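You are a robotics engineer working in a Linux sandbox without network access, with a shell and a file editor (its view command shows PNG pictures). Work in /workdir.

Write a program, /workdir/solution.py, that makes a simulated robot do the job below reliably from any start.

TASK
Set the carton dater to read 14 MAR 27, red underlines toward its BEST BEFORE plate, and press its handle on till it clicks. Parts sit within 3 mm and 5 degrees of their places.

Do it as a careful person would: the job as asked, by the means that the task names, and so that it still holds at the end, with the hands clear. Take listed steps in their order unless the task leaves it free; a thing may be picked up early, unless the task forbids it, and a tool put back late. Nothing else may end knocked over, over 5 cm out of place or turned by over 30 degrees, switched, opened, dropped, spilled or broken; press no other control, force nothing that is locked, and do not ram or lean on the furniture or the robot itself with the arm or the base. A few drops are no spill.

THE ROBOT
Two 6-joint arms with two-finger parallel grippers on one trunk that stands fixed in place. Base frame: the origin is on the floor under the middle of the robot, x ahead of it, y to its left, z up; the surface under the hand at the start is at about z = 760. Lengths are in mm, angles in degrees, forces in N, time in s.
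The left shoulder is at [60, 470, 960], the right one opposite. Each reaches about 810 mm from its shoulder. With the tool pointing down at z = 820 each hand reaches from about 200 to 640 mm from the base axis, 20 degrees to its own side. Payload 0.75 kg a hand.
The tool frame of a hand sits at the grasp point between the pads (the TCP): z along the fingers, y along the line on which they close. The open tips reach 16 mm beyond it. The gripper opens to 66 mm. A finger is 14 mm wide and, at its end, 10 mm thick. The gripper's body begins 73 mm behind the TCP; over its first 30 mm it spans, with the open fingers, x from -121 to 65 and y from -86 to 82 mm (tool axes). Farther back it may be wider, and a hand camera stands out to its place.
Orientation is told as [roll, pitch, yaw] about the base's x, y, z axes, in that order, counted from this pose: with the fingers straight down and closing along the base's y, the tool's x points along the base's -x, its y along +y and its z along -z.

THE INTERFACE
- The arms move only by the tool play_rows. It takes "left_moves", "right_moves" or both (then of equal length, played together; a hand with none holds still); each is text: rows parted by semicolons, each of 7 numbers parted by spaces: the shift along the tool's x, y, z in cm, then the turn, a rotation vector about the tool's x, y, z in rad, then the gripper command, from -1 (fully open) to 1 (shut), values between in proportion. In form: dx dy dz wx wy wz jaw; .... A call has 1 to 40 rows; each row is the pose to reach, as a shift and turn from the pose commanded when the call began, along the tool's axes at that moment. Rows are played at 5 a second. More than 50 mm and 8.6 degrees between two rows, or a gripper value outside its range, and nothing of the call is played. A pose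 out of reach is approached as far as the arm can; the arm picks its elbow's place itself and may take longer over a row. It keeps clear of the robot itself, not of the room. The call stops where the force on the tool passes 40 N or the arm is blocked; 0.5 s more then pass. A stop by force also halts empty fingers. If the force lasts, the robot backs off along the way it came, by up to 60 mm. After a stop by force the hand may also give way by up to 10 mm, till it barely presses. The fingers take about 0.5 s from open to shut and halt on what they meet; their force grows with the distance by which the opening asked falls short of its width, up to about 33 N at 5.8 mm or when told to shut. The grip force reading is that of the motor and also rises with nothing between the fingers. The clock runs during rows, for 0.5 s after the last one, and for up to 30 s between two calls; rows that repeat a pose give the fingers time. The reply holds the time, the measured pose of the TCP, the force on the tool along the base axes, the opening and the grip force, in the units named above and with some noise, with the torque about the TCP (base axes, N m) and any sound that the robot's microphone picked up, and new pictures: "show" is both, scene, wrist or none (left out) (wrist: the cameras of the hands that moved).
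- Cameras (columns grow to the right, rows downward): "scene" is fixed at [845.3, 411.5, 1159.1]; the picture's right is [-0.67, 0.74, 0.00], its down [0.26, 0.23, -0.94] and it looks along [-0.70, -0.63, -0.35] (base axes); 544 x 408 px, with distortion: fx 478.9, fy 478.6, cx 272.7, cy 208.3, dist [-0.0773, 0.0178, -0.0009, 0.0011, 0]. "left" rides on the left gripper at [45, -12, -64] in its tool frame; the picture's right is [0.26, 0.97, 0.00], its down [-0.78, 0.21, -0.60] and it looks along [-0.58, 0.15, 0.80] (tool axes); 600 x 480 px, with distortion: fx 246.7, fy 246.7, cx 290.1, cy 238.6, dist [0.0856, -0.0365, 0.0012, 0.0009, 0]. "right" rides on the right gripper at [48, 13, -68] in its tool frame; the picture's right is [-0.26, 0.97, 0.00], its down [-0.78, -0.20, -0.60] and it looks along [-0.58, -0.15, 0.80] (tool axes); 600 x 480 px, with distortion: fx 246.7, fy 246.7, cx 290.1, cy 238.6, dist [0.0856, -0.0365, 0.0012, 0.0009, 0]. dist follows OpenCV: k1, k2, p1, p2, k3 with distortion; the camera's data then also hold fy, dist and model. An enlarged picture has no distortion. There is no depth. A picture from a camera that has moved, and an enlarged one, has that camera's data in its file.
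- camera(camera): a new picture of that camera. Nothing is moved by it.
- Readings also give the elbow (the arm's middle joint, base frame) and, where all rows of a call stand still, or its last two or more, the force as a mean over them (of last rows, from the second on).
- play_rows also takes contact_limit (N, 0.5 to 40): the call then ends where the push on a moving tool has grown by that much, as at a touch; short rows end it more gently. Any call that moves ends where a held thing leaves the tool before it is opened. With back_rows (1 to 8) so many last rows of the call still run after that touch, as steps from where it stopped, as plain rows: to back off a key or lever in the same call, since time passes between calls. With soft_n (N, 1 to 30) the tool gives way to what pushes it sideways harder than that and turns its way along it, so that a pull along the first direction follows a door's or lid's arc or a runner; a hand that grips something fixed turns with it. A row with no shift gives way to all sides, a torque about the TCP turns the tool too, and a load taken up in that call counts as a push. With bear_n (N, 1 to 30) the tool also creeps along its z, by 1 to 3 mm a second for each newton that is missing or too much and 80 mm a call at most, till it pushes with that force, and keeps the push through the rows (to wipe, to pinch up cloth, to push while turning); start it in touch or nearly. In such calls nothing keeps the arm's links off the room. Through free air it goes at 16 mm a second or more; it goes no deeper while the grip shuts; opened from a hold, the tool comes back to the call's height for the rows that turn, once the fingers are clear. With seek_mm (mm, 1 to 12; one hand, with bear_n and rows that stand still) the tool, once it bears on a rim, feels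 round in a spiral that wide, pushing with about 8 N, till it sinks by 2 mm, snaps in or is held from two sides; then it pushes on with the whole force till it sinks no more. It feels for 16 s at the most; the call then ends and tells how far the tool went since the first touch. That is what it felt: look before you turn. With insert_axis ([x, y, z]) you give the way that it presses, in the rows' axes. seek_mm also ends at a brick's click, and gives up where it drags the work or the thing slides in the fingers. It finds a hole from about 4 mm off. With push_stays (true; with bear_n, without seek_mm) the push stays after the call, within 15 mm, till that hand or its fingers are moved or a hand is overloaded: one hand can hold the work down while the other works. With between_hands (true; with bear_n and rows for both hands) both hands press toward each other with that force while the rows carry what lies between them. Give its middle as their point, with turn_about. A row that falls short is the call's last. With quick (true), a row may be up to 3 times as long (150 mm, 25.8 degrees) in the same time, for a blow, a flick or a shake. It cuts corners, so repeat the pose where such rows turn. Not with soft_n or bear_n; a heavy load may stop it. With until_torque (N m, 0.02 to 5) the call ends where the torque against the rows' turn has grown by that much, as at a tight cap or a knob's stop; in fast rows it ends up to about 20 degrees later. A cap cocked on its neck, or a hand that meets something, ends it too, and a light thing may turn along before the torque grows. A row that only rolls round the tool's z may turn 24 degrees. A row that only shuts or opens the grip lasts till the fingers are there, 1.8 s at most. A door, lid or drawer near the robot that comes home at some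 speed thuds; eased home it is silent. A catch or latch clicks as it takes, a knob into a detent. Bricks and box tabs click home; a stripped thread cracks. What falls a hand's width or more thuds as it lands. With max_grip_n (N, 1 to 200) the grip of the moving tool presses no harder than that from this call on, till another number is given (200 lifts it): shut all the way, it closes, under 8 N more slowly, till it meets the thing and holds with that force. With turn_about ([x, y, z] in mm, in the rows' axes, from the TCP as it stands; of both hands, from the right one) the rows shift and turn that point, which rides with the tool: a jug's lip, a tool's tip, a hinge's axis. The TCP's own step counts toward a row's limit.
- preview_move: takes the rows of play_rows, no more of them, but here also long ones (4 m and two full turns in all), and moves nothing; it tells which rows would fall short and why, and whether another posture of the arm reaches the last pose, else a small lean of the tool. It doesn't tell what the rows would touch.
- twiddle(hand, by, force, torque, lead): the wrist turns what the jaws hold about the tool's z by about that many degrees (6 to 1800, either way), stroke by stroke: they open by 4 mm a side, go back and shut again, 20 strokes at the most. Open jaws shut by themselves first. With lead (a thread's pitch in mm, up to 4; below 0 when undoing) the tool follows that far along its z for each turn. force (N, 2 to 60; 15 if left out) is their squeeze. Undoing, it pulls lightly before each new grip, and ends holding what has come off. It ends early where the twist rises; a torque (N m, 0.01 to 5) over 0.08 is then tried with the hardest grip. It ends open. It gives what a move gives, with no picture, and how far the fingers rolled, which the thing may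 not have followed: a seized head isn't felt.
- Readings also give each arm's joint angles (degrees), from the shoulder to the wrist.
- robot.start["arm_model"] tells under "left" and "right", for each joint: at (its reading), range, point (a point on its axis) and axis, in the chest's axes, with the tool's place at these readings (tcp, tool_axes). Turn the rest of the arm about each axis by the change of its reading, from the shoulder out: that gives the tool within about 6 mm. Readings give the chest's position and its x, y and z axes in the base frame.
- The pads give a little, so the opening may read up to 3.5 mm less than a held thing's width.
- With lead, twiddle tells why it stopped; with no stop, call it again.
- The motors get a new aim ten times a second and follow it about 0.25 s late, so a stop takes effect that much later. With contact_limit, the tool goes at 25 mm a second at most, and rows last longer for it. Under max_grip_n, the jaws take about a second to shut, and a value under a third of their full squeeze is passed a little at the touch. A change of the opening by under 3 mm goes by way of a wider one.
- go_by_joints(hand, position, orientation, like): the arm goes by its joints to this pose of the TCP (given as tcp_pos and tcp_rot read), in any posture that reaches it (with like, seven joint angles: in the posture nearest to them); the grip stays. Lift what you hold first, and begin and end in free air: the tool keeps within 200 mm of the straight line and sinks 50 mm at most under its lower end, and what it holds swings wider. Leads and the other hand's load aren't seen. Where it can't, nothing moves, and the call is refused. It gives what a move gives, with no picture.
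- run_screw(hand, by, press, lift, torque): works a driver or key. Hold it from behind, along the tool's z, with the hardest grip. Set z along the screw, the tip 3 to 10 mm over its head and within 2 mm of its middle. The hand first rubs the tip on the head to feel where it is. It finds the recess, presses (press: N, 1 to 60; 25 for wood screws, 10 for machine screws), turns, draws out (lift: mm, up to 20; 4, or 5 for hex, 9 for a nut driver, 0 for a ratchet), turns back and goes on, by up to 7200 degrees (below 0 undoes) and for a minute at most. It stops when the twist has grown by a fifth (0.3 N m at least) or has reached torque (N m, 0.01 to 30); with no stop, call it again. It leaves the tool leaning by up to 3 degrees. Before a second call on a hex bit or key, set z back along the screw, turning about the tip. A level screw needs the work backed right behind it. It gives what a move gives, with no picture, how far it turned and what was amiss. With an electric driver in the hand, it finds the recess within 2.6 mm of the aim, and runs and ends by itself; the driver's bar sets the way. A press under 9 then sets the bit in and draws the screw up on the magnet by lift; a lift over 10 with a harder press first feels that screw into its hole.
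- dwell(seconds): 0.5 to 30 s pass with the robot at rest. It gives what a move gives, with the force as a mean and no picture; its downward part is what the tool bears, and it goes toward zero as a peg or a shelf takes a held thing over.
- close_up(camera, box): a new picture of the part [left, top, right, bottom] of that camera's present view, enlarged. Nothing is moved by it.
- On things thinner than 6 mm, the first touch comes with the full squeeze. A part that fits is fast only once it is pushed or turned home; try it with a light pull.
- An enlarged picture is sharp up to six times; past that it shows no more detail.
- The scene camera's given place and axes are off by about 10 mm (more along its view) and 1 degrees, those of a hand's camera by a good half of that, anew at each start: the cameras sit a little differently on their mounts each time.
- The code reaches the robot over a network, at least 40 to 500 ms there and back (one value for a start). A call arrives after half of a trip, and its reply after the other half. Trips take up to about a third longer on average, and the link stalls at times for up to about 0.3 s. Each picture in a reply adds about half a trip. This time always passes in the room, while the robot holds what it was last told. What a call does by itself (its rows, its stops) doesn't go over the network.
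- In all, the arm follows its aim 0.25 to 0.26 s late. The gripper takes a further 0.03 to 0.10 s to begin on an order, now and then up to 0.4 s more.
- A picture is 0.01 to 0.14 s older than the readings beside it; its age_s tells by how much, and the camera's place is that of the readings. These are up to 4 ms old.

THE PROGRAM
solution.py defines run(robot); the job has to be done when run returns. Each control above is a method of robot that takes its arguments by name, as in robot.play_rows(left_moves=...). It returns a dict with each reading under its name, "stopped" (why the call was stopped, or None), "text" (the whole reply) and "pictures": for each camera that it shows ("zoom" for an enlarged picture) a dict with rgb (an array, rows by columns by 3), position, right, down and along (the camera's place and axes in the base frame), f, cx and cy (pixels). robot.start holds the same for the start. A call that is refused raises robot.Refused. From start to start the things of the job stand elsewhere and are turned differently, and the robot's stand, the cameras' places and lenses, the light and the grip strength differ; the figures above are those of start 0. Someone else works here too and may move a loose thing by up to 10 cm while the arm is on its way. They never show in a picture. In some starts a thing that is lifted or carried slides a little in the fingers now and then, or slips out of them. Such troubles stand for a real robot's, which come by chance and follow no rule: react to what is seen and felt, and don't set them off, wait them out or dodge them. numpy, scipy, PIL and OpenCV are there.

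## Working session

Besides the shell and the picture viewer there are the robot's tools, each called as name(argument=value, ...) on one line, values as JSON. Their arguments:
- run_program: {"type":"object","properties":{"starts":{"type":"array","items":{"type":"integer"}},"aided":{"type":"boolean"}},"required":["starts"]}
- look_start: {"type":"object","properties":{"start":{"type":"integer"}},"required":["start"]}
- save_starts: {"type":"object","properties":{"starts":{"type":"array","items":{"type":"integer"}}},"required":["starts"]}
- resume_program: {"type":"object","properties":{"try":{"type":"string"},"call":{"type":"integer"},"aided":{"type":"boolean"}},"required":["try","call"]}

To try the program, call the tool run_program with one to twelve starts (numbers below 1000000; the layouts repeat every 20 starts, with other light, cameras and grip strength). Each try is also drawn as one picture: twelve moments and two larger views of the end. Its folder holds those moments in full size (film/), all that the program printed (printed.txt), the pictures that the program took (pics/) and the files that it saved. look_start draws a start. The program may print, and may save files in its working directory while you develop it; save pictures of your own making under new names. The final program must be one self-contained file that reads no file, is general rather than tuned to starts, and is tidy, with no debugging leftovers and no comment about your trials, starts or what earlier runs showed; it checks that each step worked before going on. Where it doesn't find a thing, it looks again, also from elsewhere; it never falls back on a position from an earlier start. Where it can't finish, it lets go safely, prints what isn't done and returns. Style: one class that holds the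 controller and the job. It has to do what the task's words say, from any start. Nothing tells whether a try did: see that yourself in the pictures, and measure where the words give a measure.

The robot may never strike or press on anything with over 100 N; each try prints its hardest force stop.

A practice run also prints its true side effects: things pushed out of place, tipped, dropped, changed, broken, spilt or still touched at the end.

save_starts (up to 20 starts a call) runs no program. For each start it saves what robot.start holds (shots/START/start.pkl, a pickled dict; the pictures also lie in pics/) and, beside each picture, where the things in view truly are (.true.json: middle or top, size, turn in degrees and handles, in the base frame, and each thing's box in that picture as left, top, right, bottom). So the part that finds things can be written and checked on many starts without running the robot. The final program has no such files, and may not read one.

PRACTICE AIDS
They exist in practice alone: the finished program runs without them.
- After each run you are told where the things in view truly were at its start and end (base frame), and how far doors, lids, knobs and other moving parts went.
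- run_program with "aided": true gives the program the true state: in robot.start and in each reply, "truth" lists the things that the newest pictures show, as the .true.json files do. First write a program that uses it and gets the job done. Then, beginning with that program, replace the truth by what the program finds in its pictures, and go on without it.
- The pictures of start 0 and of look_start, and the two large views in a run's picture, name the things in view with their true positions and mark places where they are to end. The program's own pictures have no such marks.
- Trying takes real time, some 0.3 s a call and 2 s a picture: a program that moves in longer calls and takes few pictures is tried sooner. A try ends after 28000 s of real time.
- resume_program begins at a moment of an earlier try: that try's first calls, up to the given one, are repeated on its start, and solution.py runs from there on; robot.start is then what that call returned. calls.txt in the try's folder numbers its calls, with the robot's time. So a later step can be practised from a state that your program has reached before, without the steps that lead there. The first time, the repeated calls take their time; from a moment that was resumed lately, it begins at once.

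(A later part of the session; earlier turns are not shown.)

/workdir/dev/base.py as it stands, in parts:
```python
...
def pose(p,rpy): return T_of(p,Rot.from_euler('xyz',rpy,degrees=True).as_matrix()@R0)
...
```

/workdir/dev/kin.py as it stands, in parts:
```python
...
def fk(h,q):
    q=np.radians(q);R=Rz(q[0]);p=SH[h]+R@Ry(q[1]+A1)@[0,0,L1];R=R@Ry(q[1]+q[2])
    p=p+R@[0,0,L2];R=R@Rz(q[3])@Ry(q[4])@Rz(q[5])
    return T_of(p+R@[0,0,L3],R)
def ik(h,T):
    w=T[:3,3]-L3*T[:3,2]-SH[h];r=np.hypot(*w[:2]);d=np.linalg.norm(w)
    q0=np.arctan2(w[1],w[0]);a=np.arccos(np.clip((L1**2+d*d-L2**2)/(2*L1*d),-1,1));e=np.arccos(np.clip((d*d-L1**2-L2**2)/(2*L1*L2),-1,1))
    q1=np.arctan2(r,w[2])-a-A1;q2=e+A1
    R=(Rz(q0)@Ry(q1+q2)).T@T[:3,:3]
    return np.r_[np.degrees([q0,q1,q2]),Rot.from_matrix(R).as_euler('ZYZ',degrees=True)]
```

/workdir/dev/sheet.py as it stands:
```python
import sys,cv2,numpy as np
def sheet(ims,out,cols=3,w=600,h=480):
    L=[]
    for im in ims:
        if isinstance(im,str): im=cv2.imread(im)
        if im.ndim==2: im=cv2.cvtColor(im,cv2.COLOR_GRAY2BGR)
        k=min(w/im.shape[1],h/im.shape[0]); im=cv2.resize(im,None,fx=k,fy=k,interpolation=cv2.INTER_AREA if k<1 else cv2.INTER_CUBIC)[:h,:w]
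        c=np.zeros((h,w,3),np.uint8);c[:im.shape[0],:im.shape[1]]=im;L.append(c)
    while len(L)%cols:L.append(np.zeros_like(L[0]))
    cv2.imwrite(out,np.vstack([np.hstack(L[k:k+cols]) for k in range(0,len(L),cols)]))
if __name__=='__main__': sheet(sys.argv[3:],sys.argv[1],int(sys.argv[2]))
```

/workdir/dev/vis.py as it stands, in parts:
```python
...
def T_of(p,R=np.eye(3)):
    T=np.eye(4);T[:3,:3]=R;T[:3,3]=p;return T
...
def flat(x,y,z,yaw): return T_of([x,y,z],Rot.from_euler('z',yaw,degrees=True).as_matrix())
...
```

View /workdir/dev/b.png

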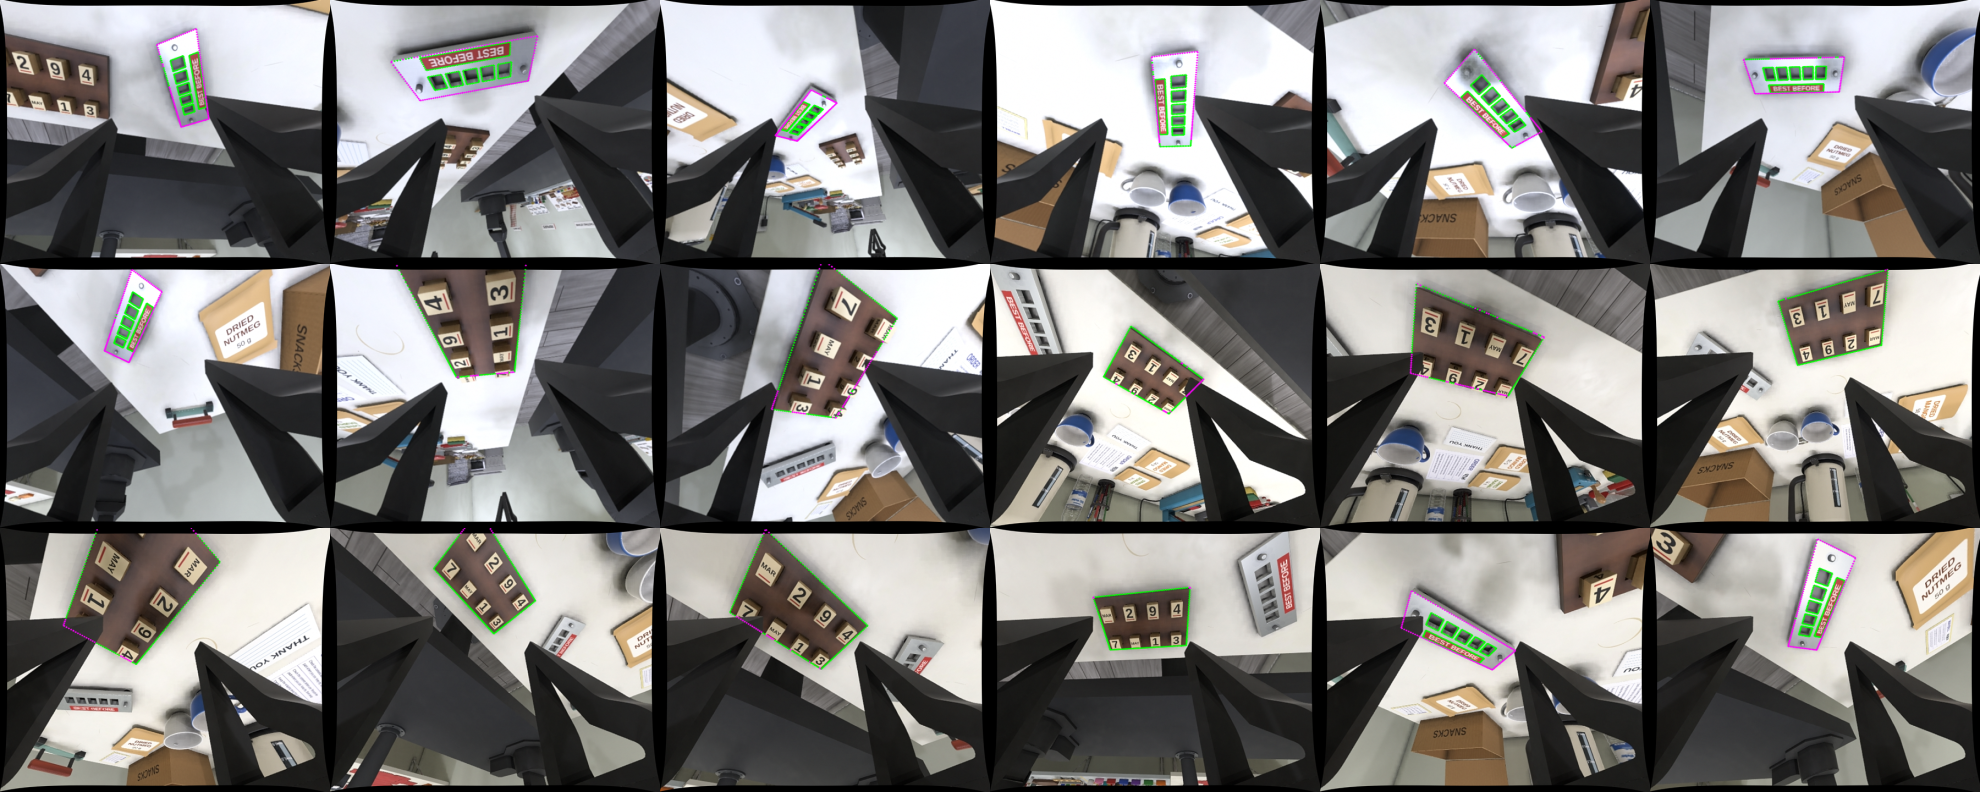

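```bash
cd /workdir/dev; cat > t12.py <<'E'
import pickle;from vis import *;from kin import *;from base import pose
from scipy.optimize import least_squares
np.set_printoptions(precision=2,suppress=True,linewidth=200)
out=pickle.load(open('calib.pkl','rb'))
def X(p): return T_of(p[:3],Rot.from_rotvec(p[3:],degrees=True).as_matrix())
for st in(0,1):
  for h in('right','left'):
    D=[r for r in out[st] if r[1]==h and (r[0]=='dater frame' or r[4]>.75)]
    rd=[pose(r[7][h+'_tcp_pos'],r[7][h+'_tcp_rot']) for r in D];Q=[ik(h,t) for t in rd]
    for mode in('joint','joint+sag'):
        def res(z):
            o=[]
            for r,t,q in zip(D,rd,Q):
                d=z[:6].copy()
                if mode=='joint+sag':
                    s2=np.sin(np.radians(q[1]+q[2]));s1=np.sin(np.radians(q[1]+11));d[1]+=z[18]*s1+z[19]*s2;d[2]+=z[20]*s2
                O=fk(h,q+d)@X(z[6:12])@inv(t)@r[3];k=12 if r[0]=='dater frame' else 15
                o.append(vec(inv(r[2]@flat(z[k],z[k+1],0,z[k+2]))@O)*[1,1,1,3,3,3])
            return np.r_[np.ravel(o),z[:6]/4,z[6:9]/6,z[9:12]/1,z[12:18]/.3,z[18:]/3]
        s=least_squares(res,np.zeros(21),loss='soft_l1');e=s.fun[:len(D)*6].reshape(-1,6)/[1,1,1,3,3,3]
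        print(st,h,mode,len(D),'dq',s.x[:6],'mount',s.x[6:12],s.x[18:],'\n   med',np.median(abs(e),0),'max',abs(e).max(0))
    if st==0 and h=='right': print(np.c_[e,np.array(Q)])
E
python t12.py
```

```text
0 right joint 21 dq [ 1.65  1.45 -1.62 -5.33  2.04 -1.24] mount [ 0.51 -5.62 -3.28 -0.44 -0.23 -0.07] [0. 0. 0.] 
   med [1.08 0.47 1.41 1.   0.44 0.22] max [4.68 2.23 4.31 6.62 2.13 0.54]
0 right joint+sag 21 dq [ 1.6   1.73  1.68 -5.23  2.36 -1.17] mount [ 0.76 -5.87 -3.08 -0.39 -0.37 -0.07] [-0.27  0.14 -3.89] 
   med [0.54 0.76 1.   0.95 0.42 0.2 ] max [3.16 2.11 4.1  6.75 2.2  0.53]
[[  -1.07   -0.83   -0.84   -3.11    0.03   -0.23   32.63   38.39   62.87    7.98   87.76 -138.63]
 [  -0.54   -0.01    0.51   -3.22   -0.06   -0.09   36.61   36.21   70.13    2.81   70.48 -115.21]
 [  -2.55   -0.01   -1.56   -2.57   -0.18   -0.01   30.42   35.42   73.81   22.7    78.48 -103.54]
 [   0.5     1.23    0.12   -2.26    0.27   -0.15   49.36   30.84   86.84  -19.6    62.99  -91.96]
 [   0.96   -0.06   -4.1    -0.4    -1.     -0.2    17.27   10.53   97.19   19.89   68.46  -87.74]
 [   0.01    0.89   -3.66   -0.24   -0.36    0.28   25.5    -1.29  122.73   23.01   49.44  -67.34]
 [   0.25   -0.54   -1.64    1.57   -1.59    0.08   40.6    21.41   86.72    5.5    69.21  -57.86]
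 [   1.44   -1.08    1.      1.33   -1.38    0.31   42.74   10.4    94.9    -1.93   56.99    5.47]
 [   0.85   -2.11    0.11    0.91   -1.49    0.34   39.39   17.32   88.85   -0.32   74.77    5.97]
 [   0.64   -0.76   -0.21    0.51   -1.3     0.39   43.42   22.14   88.85   -4.12   70.45    7.11]
 [  -0.36    0.76    1.13    0.8    -0.18    0.02   46.09   33.54   69.45   -0.05   77.86   41.6 ]
 [  -0.26    0.74    1.56    0.     -0.42    0.3    46.19   26.97   84.17   -0.01   71.4    44.77]
 [   0.07    0.02    1.13    0.92   -0.06   -0.01   46.75   38.36   59.61   -3.94   90.92   62.65]
 [  -0.55    0.01   -0.05    1.6     0.41   -0.24   44.44   38.28   53.79   -0.01   89.27   76.74]
 [  -0.5     0.14    0.44    0.95    0.59   -0.34   47.19   39.55   51.2    -3.84   90.47   93.23]
 [   0.54    1.23    0.98    0.22    0.01    0.16   47.82   30.55   80.31   -6.79   73.63  106.66]
 [  -0.13    1.19   -0.85    1.56    0.51   -0.2    43.28   38.44   64.42   -2.47   79.09  114.31]
 [   1.46    1.3     0.81    0.83    0.62   -0.37   50.34   25.98   84.27  -12.34   62.81  142.31]
 [  -1.23   -1.95   -1.79    6.75    2.2    -0.53   41.52   25.94   61.2    -0.13   93.58  153.81]
 [   0.07   -0.29   -1.32   -1.84    1.59   -0.02   40.5    28.77   72.99   -0.07   78.64  155.82]
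 [   3.16    0.      3.03    0.29    0.26    0.06   50.45   35.41   55.13    9.43   79.71 -131.05]]
0 left joint 21 dq [ 0.23  0.72 -0.39  0.84  1.78  1.16] mount [ 11.67  -3.49 -17.51   0.     0.27   0.08] [0. 0. 0.] 
   med [0.76 0.5  0.39 0.23 0.12 0.1 ] max [7.8  1.42 3.58 1.71 1.85 0.42]
0 left joint+sag 21 dq [ 0.28 -1.99  2.    0.78  1.98  1.16] mount [ 11.76  -3.7  -18.44  -0.03   0.28   0.08] [-1.17  4.01 -2.93] 
   med [0.62 0.44 0.28 0.19 0.13 0.1 ] max [8.24 1.54 2.23 1.53 1.66 0.42]
1 right joint 22 dq [ 0.41  1.05 -0.99 -1.7   0.98 -0.78] mount [ 2.76  0.76 -5.64 -0.17 -0.78 -0.05] [0. 0. 0.] 
   med [0.83 0.74 0.62 1.26 0.44 0.14] max [11.19  5.1   6.25  3.09  3.54  0.43]
1 right joint+sag 22 dq [ 0.41 -0.02  2.24 -1.7   1.2  -0.85] mount [ 3.07  0.66 -5.18 -0.08 -0.94 -0.05] [-0.37  1.52 -3.76] 
   med [0.48 0.51 0.63 1.17 0.47 0.12] max [10.48  4.3   5.71  3.03  3.64  0.44]
1 left joint 20 dq [-0.65 -0.37  0.45  1.19 -0.95 -5.51] mount [-2.36  5.36 -0.   -0.68 -0.   -0.21] [0. 0. 0.] 
   med [0.22 0.35 0.21 0.27 0.16 0.08] max [0.84 2.9  1.81 3.69 1.28 0.32]
1 left joint+sag 20 dq [-0.66 -0.16  0.12  1.19 -1.   -5.52] mount [-2.41  5.37  0.1  -0.67  0.01 -0.21] [ 0.12 -0.35  0.42] 
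   med [0.23 0.34 0.25 0.27 0.16 0.07] max [0.86 2.84 1.8  3.71 1.29 0.32]
```

```bash
cd /workdir/dev; python - <<'E'
import pickle,cv2
from sheet import sheet
l2,p2=pickle.load(open('../runs/004_start0/data.pkl','rb'))
log,pics=pickle.load(open('../runs/003_start0/data.pkl','rb'))
sheet([p2[10][3]['rgb'][40:340,200:450,::-1].copy(),pics[6][3]['rgb'][60:330,150:450,::-1].copy()],'a.png',2,900,1000)
E
```

```text
(no output)
```

View /workdir/dev/a.png

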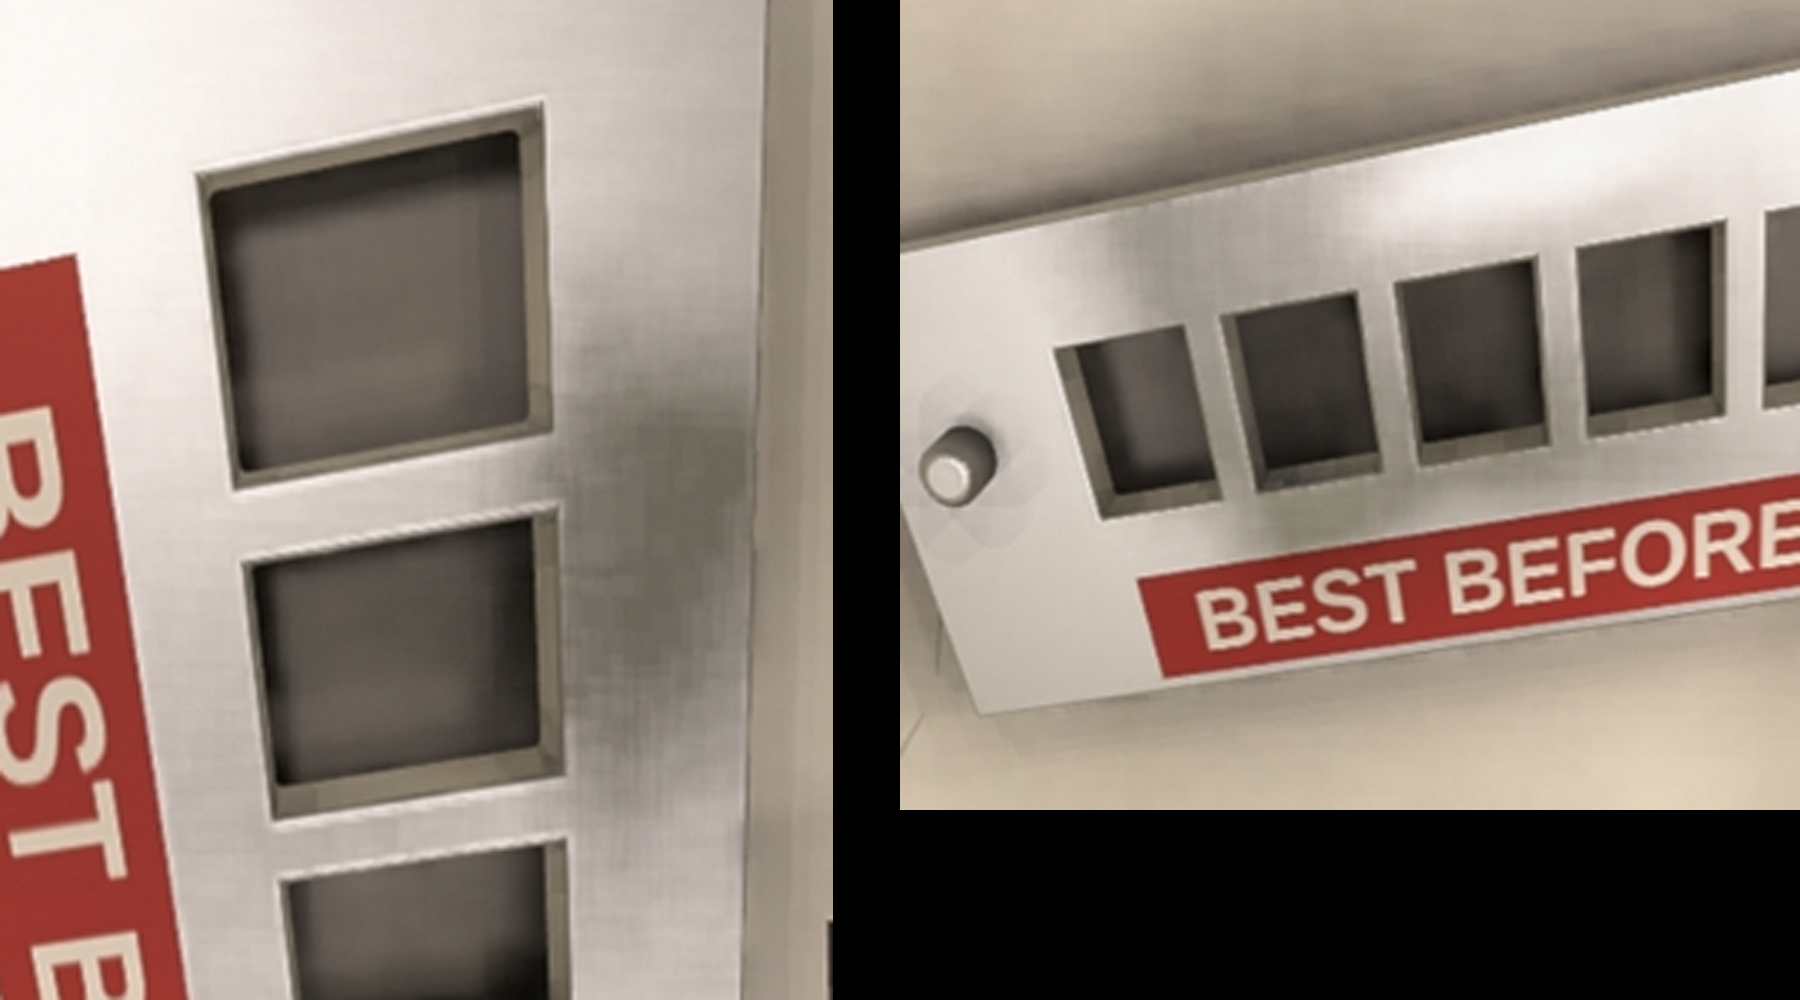

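```bash
mkdir -p /workdir/src; cd /workdir/src; cat > a_geo.py <<'E'
"""Sets the carton dater to 14 MAR 27 and presses its handle on.

Each hand's camera and joint readings are first calibrated on the type case and the frame. Every
part is then measured from close by, fitting its edges in an enlarged picture, before it is taken
and before it is put in. A part that the hand at the frame cannot reach is passed over by way of a
free place on the table. Lengths are in mm, angles in degrees, poses are 4 x 4 matrices.
"""
import itertools
from types import SimpleNamespace

import cv2
import numpy as np
from scipy.optimize import least_squares
from scipy.spatial.transform import Rotation

# ---------------------------------------------------------------------------------- geometry


def pose(shift=(0, 0, 0), turn=(0, 0, 0)):
    """The pose with this position and rotation vector."""
    matrix = np.eye(4)
    matrix[:3, :3] = cv2.Rodrigues(np.radians(np.array(turn, float)))[0]
    matrix[:3, 3] = shift
    return matrix


def flat(x, y, z, yaw=0.0):
    return pose((x, y, z), (0, 0, yaw))


def inv(matrix):
    result = np.eye(4)
    result[:3, :3] = matrix[:3, :3].T
    result[:3, 3] = -matrix[:3, :3].T @ matrix[:3, 3]
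    return result


def apply(matrix, points):
    return np.asarray(points, float) @ matrix[:3, :3].T + matrix[:3, 3]


def twist(matrix):
    """Position and rotation vector of a pose, as six numbers."""
    return np.r_[matrix[:3, 3], Rotation.from_matrix(matrix[:3, :3]).as_rotvec(degrees=True)]


def raised(matrix, height):
    return pose((0, 0, height)) @ matrix


def heading(matrix):
    return np.degrees(np.arctan2(matrix[1, 0], matrix[0, 0]))


def lean(matrix):
    """The angle between a pose's z axis and the vertical."""
    return np.degrees(np.arccos(np.clip(matrix[2, 2], -1, 1)))


def levelled(matrix):
    return flat(*matrix[:3, 3], heading(matrix))


def size(vector):
    return np.linalg.norm(vector, axis=-1)


def unit(vector):
    return vector / (size(vector)[..., None] + 1e-12)


def offsets(x=(0, 1), y=(0, 1), z=(0, 1), yaw=(0, 1)):
    """A grid of poses; each argument is (reach either way, step)."""
    axes = [np.arange(-reach, reach + step / 2, step) for reach, step in (x, y, z, yaw)]
    grid = np.array(list(itertools.product(*axes)))
    poses = np.tile(np.eye(4), (len(grid), 1, 1))
    poses[:, :3, :3] = Rotation.from_rotvec(grid[:, 3:] * (0, 0, 1), degrees=True).as_matrix()
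    poses[:, :3, 3] = grid[:, :3]
    return poses


# -------------------------------------------------------------------------------------- arms

HANDS = ("left", "right")
SIDE = {"left": 1, "right": -1}
SHOULDER = {hand: np.array([60.0, 470.0 * SIDE[hand], 960.0]) for hand in HANDS}
UPPER_ARM, ELBOW_SET, FOREARM, WRIST = 305.85, 11.227, 300.0, 199.75
DOWN = pose(turn=(0, 180, 0))
TIPS = pose((3.7, 0, 16))  # the middle between the fingertips, in the tool's frame
FRICTION = np.array([0.17, 1.2, 0.4, 0.18, 0.25, 0.2])  # degrees by which a joint trails


def forward(hand, joints):
    """The tool's pose at these joint angles."""
    waist, shoulder, elbow, roll, pitch, spin = joints
    return (pose(SHOULDER[hand], (0, 0, waist)) @ pose(turn=(0, shoulder + ELBOW_SET, 0))
            @ pose((0, 0, UPPER_ARM), (0, elbow - ELBOW_SET, 0)) @ pose((0, 0, FOREARM), (0, 0, roll))
            @ pose(turn=(0, pitch, 0)) @ pose((0, 0, WRIST), (0, 0, spin)))


def backward(hand, tool):
    """The joint angles for this pose of the tool; beyond reach the arm is straight."""
    wrist = tool[:3, 3] - WRIST * tool[:3, 2] - SHOULDER[hand]
    span = size(wrist)
    inner = np.arccos(np.clip((UPPER_ARM**2 + span**2 - FOREARM**2) / (2 * UPPER_ARM * span), -1, 1))
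    bend = np.arccos(np.clip((span**2 - UPPER_ARM**2 - FOREARM**2) / (2 * UPPER_ARM * FOREARM), -1, 1))
    waist = np.degrees(np.arctan2(wrist[1], wrist[0]))
    shoulder = np.degrees(np.arctan2(size(wrist[:2]), wrist[2]) - inner) - ELBOW_SET
    elbow = np.degrees(bend) + ELBOW_SET
    rest = inv(flat(0, 0, 0, waist) @ pose(turn=(0, shoulder + elbow, 0))) @ tool
    wrist_angles = np.arctan2([rest[1, 2], size(rest[:2, 2]), rest[2, 1]],
                              [rest[0, 2], rest[2, 2], -rest[2, 0]])
    return np.r_[waist, shoulder, elbow, np.degrees(wrist_angles)]


def read_pose(reply, hand):
    tool = pose(reply[hand + "_tcp_pos"])
    tool[:3, :3] = Rotation.from_euler("xyz", reply[hand + "_tcp_rot"], degrees=True).as_matrix()
    return tool @ DOWN


E
cd ../dev; python - <<'E'
import pickle
G=pickle.load(open('glyphs.pkl','rb'))
for k in sorted(G):print(repr(k),':',repr(G[k]))
import numpy as np
for i in range(20):
    if i==5: continue
    s=pickle.load(open(f'../shots/{i}/start.pkl','rb'));print(i,s['left_tcp_pos'],s['left_tcp_rot'],s['right_tcp_pos'],s['right_tcp_rot'],s['chest position'])
E
fc-list 2>/dev/null | head; find / -name "*.ttf" -o -name "*.otf" 2>/dev/null | head
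```

```text
'1' : '-10,100 -50,74 -51,73 -52,49 -14,72 -12,72 -12,-37 -13,-39 -53,-39 -53,-62 59,-62 59,-39 22,-39 21,-37 21,100'
'2' : '-34,95 -42,89 -50,80 -56,68 -58,56 -26,54 -23,65 -17,73 -8,77 3,77 11,75 17,70 20,62 20,50 16,41 8,31 -31,-3 -50,-23 -60,-40 -60,-63 56,-62 56,-37 -22,-37 -14,-25 32,13 45,29 52,43 54,57 52,70 48,82 40,90 33,95 14,102 -12,101 -23,99'
'3' : '-6,102 -27,98 -43,89 -54,75 -60,57 -28,55 -23,68 -16,74 -8,77 5,77 16,70 21,58 19,46 13,39 4,34 -19,33 -19,8 5,8 18,2 24,-8 24,-19 22,-27 17,-32 11,-36 -5,-38 -15,-36 -22,-31 -27,-23 -29,-15 -61,-18 -62,-20 -56,-37 -50,-46 -42,-53 -22,-62 5,-64 22,-61 36,-56 47,-47 55,-34 57,-17 56,-6 52,3 46,10 38,15 19,22 35,27 46,36 52,48 53,64 48,81 36,93 18,100'
'4' : '11,69 11,-6 -37,-6 -37,-4 | 41,100 10,100 6,100 -64,-6 -64,-29 10,-29 11,-31 11,-62 42,-62 42,-30 44,-29 65,-29 65,-5 44,-6 42,-4 42,100'
'7' : '55,101 -58,99 -58,74 25,75 -5,30 -21,-2 -31,-34 -34,-62 0,-62 3,-32 12,-1 26,29 55,76'
'9' : '-6,77 6,76 15,70 20,61 23,49 22,37 18,28 10,21 -1,18 -10,19 -18,23 -24,32 -26,43 -26,55 -22,66 -16,73 | -7,102 -22,99 -35,94 -43,88 -50,80 -56,69 -58,57 -58,32 -53,19 -46,9 -36,0 -22,-5 -7,-5 6,-2 17,3 24,11 24,-5 20,-21 12,-34 0,-39 -9,-39 -16,-36 -22,-31 -26,-23 -56,-27 -49,-45 -38,-56 -22,-63 0,-64 15,-61 27,-56 38,-47 46,-35 51,-23 56,0 57,35 55,52 50,69 41,85 30,94 19,99 5,102'
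'MAR' : '3,31 4,29 10,11 10,9 -5,9 | 46,31 49,32 66,32 70,27 70,21 65,17 47,16 46,18 | -29,39 -42,39 -54,1 -66,39 -80,38 -80,-11 -71,-11 -71,25 -58,-11 -51,-11 -38,26 -38,-11 -29,-11 | -3,39 -21,-11 -11,-11 -7,2 12,2 13,1 18,-11 28,-10 9,39 | 36,40 36,-10 46,-10 46,9 59,9 71,-10 82,-10 69,10 76,14 80,21 80,29 77,35 67,40'
'MAY' : '9,32 17,10 16,8 1,8 | -25,39 -39,39 -51,2 -52,1 -65,39 -79,39 -79,-14 -70,-14 -70,26 -56,-13 -48,-14 -36,25 -34,27 -34,-13 -25,-13 | 16,40 3,40 -17,-13 -6,-13 -1,1 20,1 25,-13 35,-13 | 83,41 72,41 58,17 45,41 34,41 53,9 53,-13 63,-13 63,9'
0 [285.4, 51.6, 1056.0] [0.6, 0.3, -0.1] [402.1, -313.2, 1054.8] [-0.1, 0.7, 0.0] [-0.1, 0.0, 960.0]
1 [340.4, 97.6, 982.0] [0.7, 0.4, 0.0] [459.3, -360.4, 1031.9] [-0.2, 0.6, 0.1] [0.2, 0.0, 960.1]
2 [276.8, 87.6, 1067.9] [0.7, 0.4, 0.0] [310.3, -170.5, 1051.5] [-0.5, 0.2, 0.1] [-0.2, 0.2, 960.1]
3 [379.3, 273.7, 1046.1] [0.2, 0.4, -0.1] [341.6, -92.1, 982.4] [-0.5, 0.2, 0.1] [0.2, 0.0, 960.0]
4 [329.5, 129.2, 1020.9] [0.5, 0.3, -0.1] [368.6, -198.2, 1022.0] [-0.4, 0.5, 0.1] [0.2, -0.1, 959.9]
6 [343.0, 87.5, 981.2] [0.8, 0.4, -0.1] [307.0, -176.7, 1109.2] [-0.6, 0.3, 0.1] [0.0, -0.1, 959.8]
7 [332.2, 123.1, 1029.7] [0.6, 0.5, -0.1] [338.5, -102.8, 1021.2] [-0.5, 0.5, 0.0] [0.0, -0.2, 959.8]
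8 [358.4, 215.8, 1064.9] [0.5, 0.6, -0.1] [344.4, -80.7, 1023.6] [-0.5, 0.6, 0.1] [-0.1, -0.1, 960.0]
9 [345.1, 77.4, 981.2] [0.7, 0.4, 0.0] [298.4, -190.3, 1108.4] [-0.4, 0.3, 0.1] [0.1, 0.1, 960.1]
10 [314.4, 163.7, 1086.9] [0.5, 0.3, -0.1] [311.7, -168.2, 1049.2] [-0.6, 0.3, 0.1] [0.1, 0.2, 960.1]
11 [279.7, 75.8, 1048.7] [0.6, 0.4, -0.1] [398.7, -246.0, 1041.5] [-0.3, 0.5, 0.1] [-0.2, 0.1, 959.9]
12 [296.4, 296.2, 1105.1] [0.3, 0.3, -0.1] [288.4, 20.2, 980.6] [-0.7, 0.4, 0.1] [0.1, -0.2, 959.9]
13 [337.1, 107.7, 1004.3] [0.6, 0.4, 0.0] [376.6, -181.3, 1008.0] [-0.5, 0.5, 0.2] [-0.2, 0.1, 960.0]
14 [333.3, 119.7, 981.8] [0.6, 0.4, -0.1] [388.8, -153.3, 981.4] [-0.6, 0.5, 0.1] [0.0, -0.1, 960.0]
15 [334.9, 114.9, 1019.3] [0.7, 0.4, -0.1] [331.3, -124.4, 982.7] [-0.5, 0.4, 0.0] [0.2, -0.0, 960.1]
16 [413.2, 296.4, 1059.3] [0.3, 0.5, -0.1] [282.2, -65.2, 1069.0] [-0.6, 0.2, -0.1] [0.1, -0.1, 960.0]
17 [349.9, 228.7, 1048.5] [0.3, 0.4, -0.1] [342.9, -87.4, 1031.4] [-0.6, 0.5, 0.0] [-0.0, 0.2, 960.1]
18 [323.6, 144.4, 1058.5] [0.5, 0.5, 0.0] [326.5, -136.4, 1028.6] [-0.6, 0.5, 0.1] [-0.1, -0.2, 960.3]
19 [402.7, 269.5, 1021.9] [0.3, 0.6, -0.1] [348.1, -64.4, 1012.4] [-0.7, 0.5, 0.1] [0.1, 0.3, 959.9]
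```

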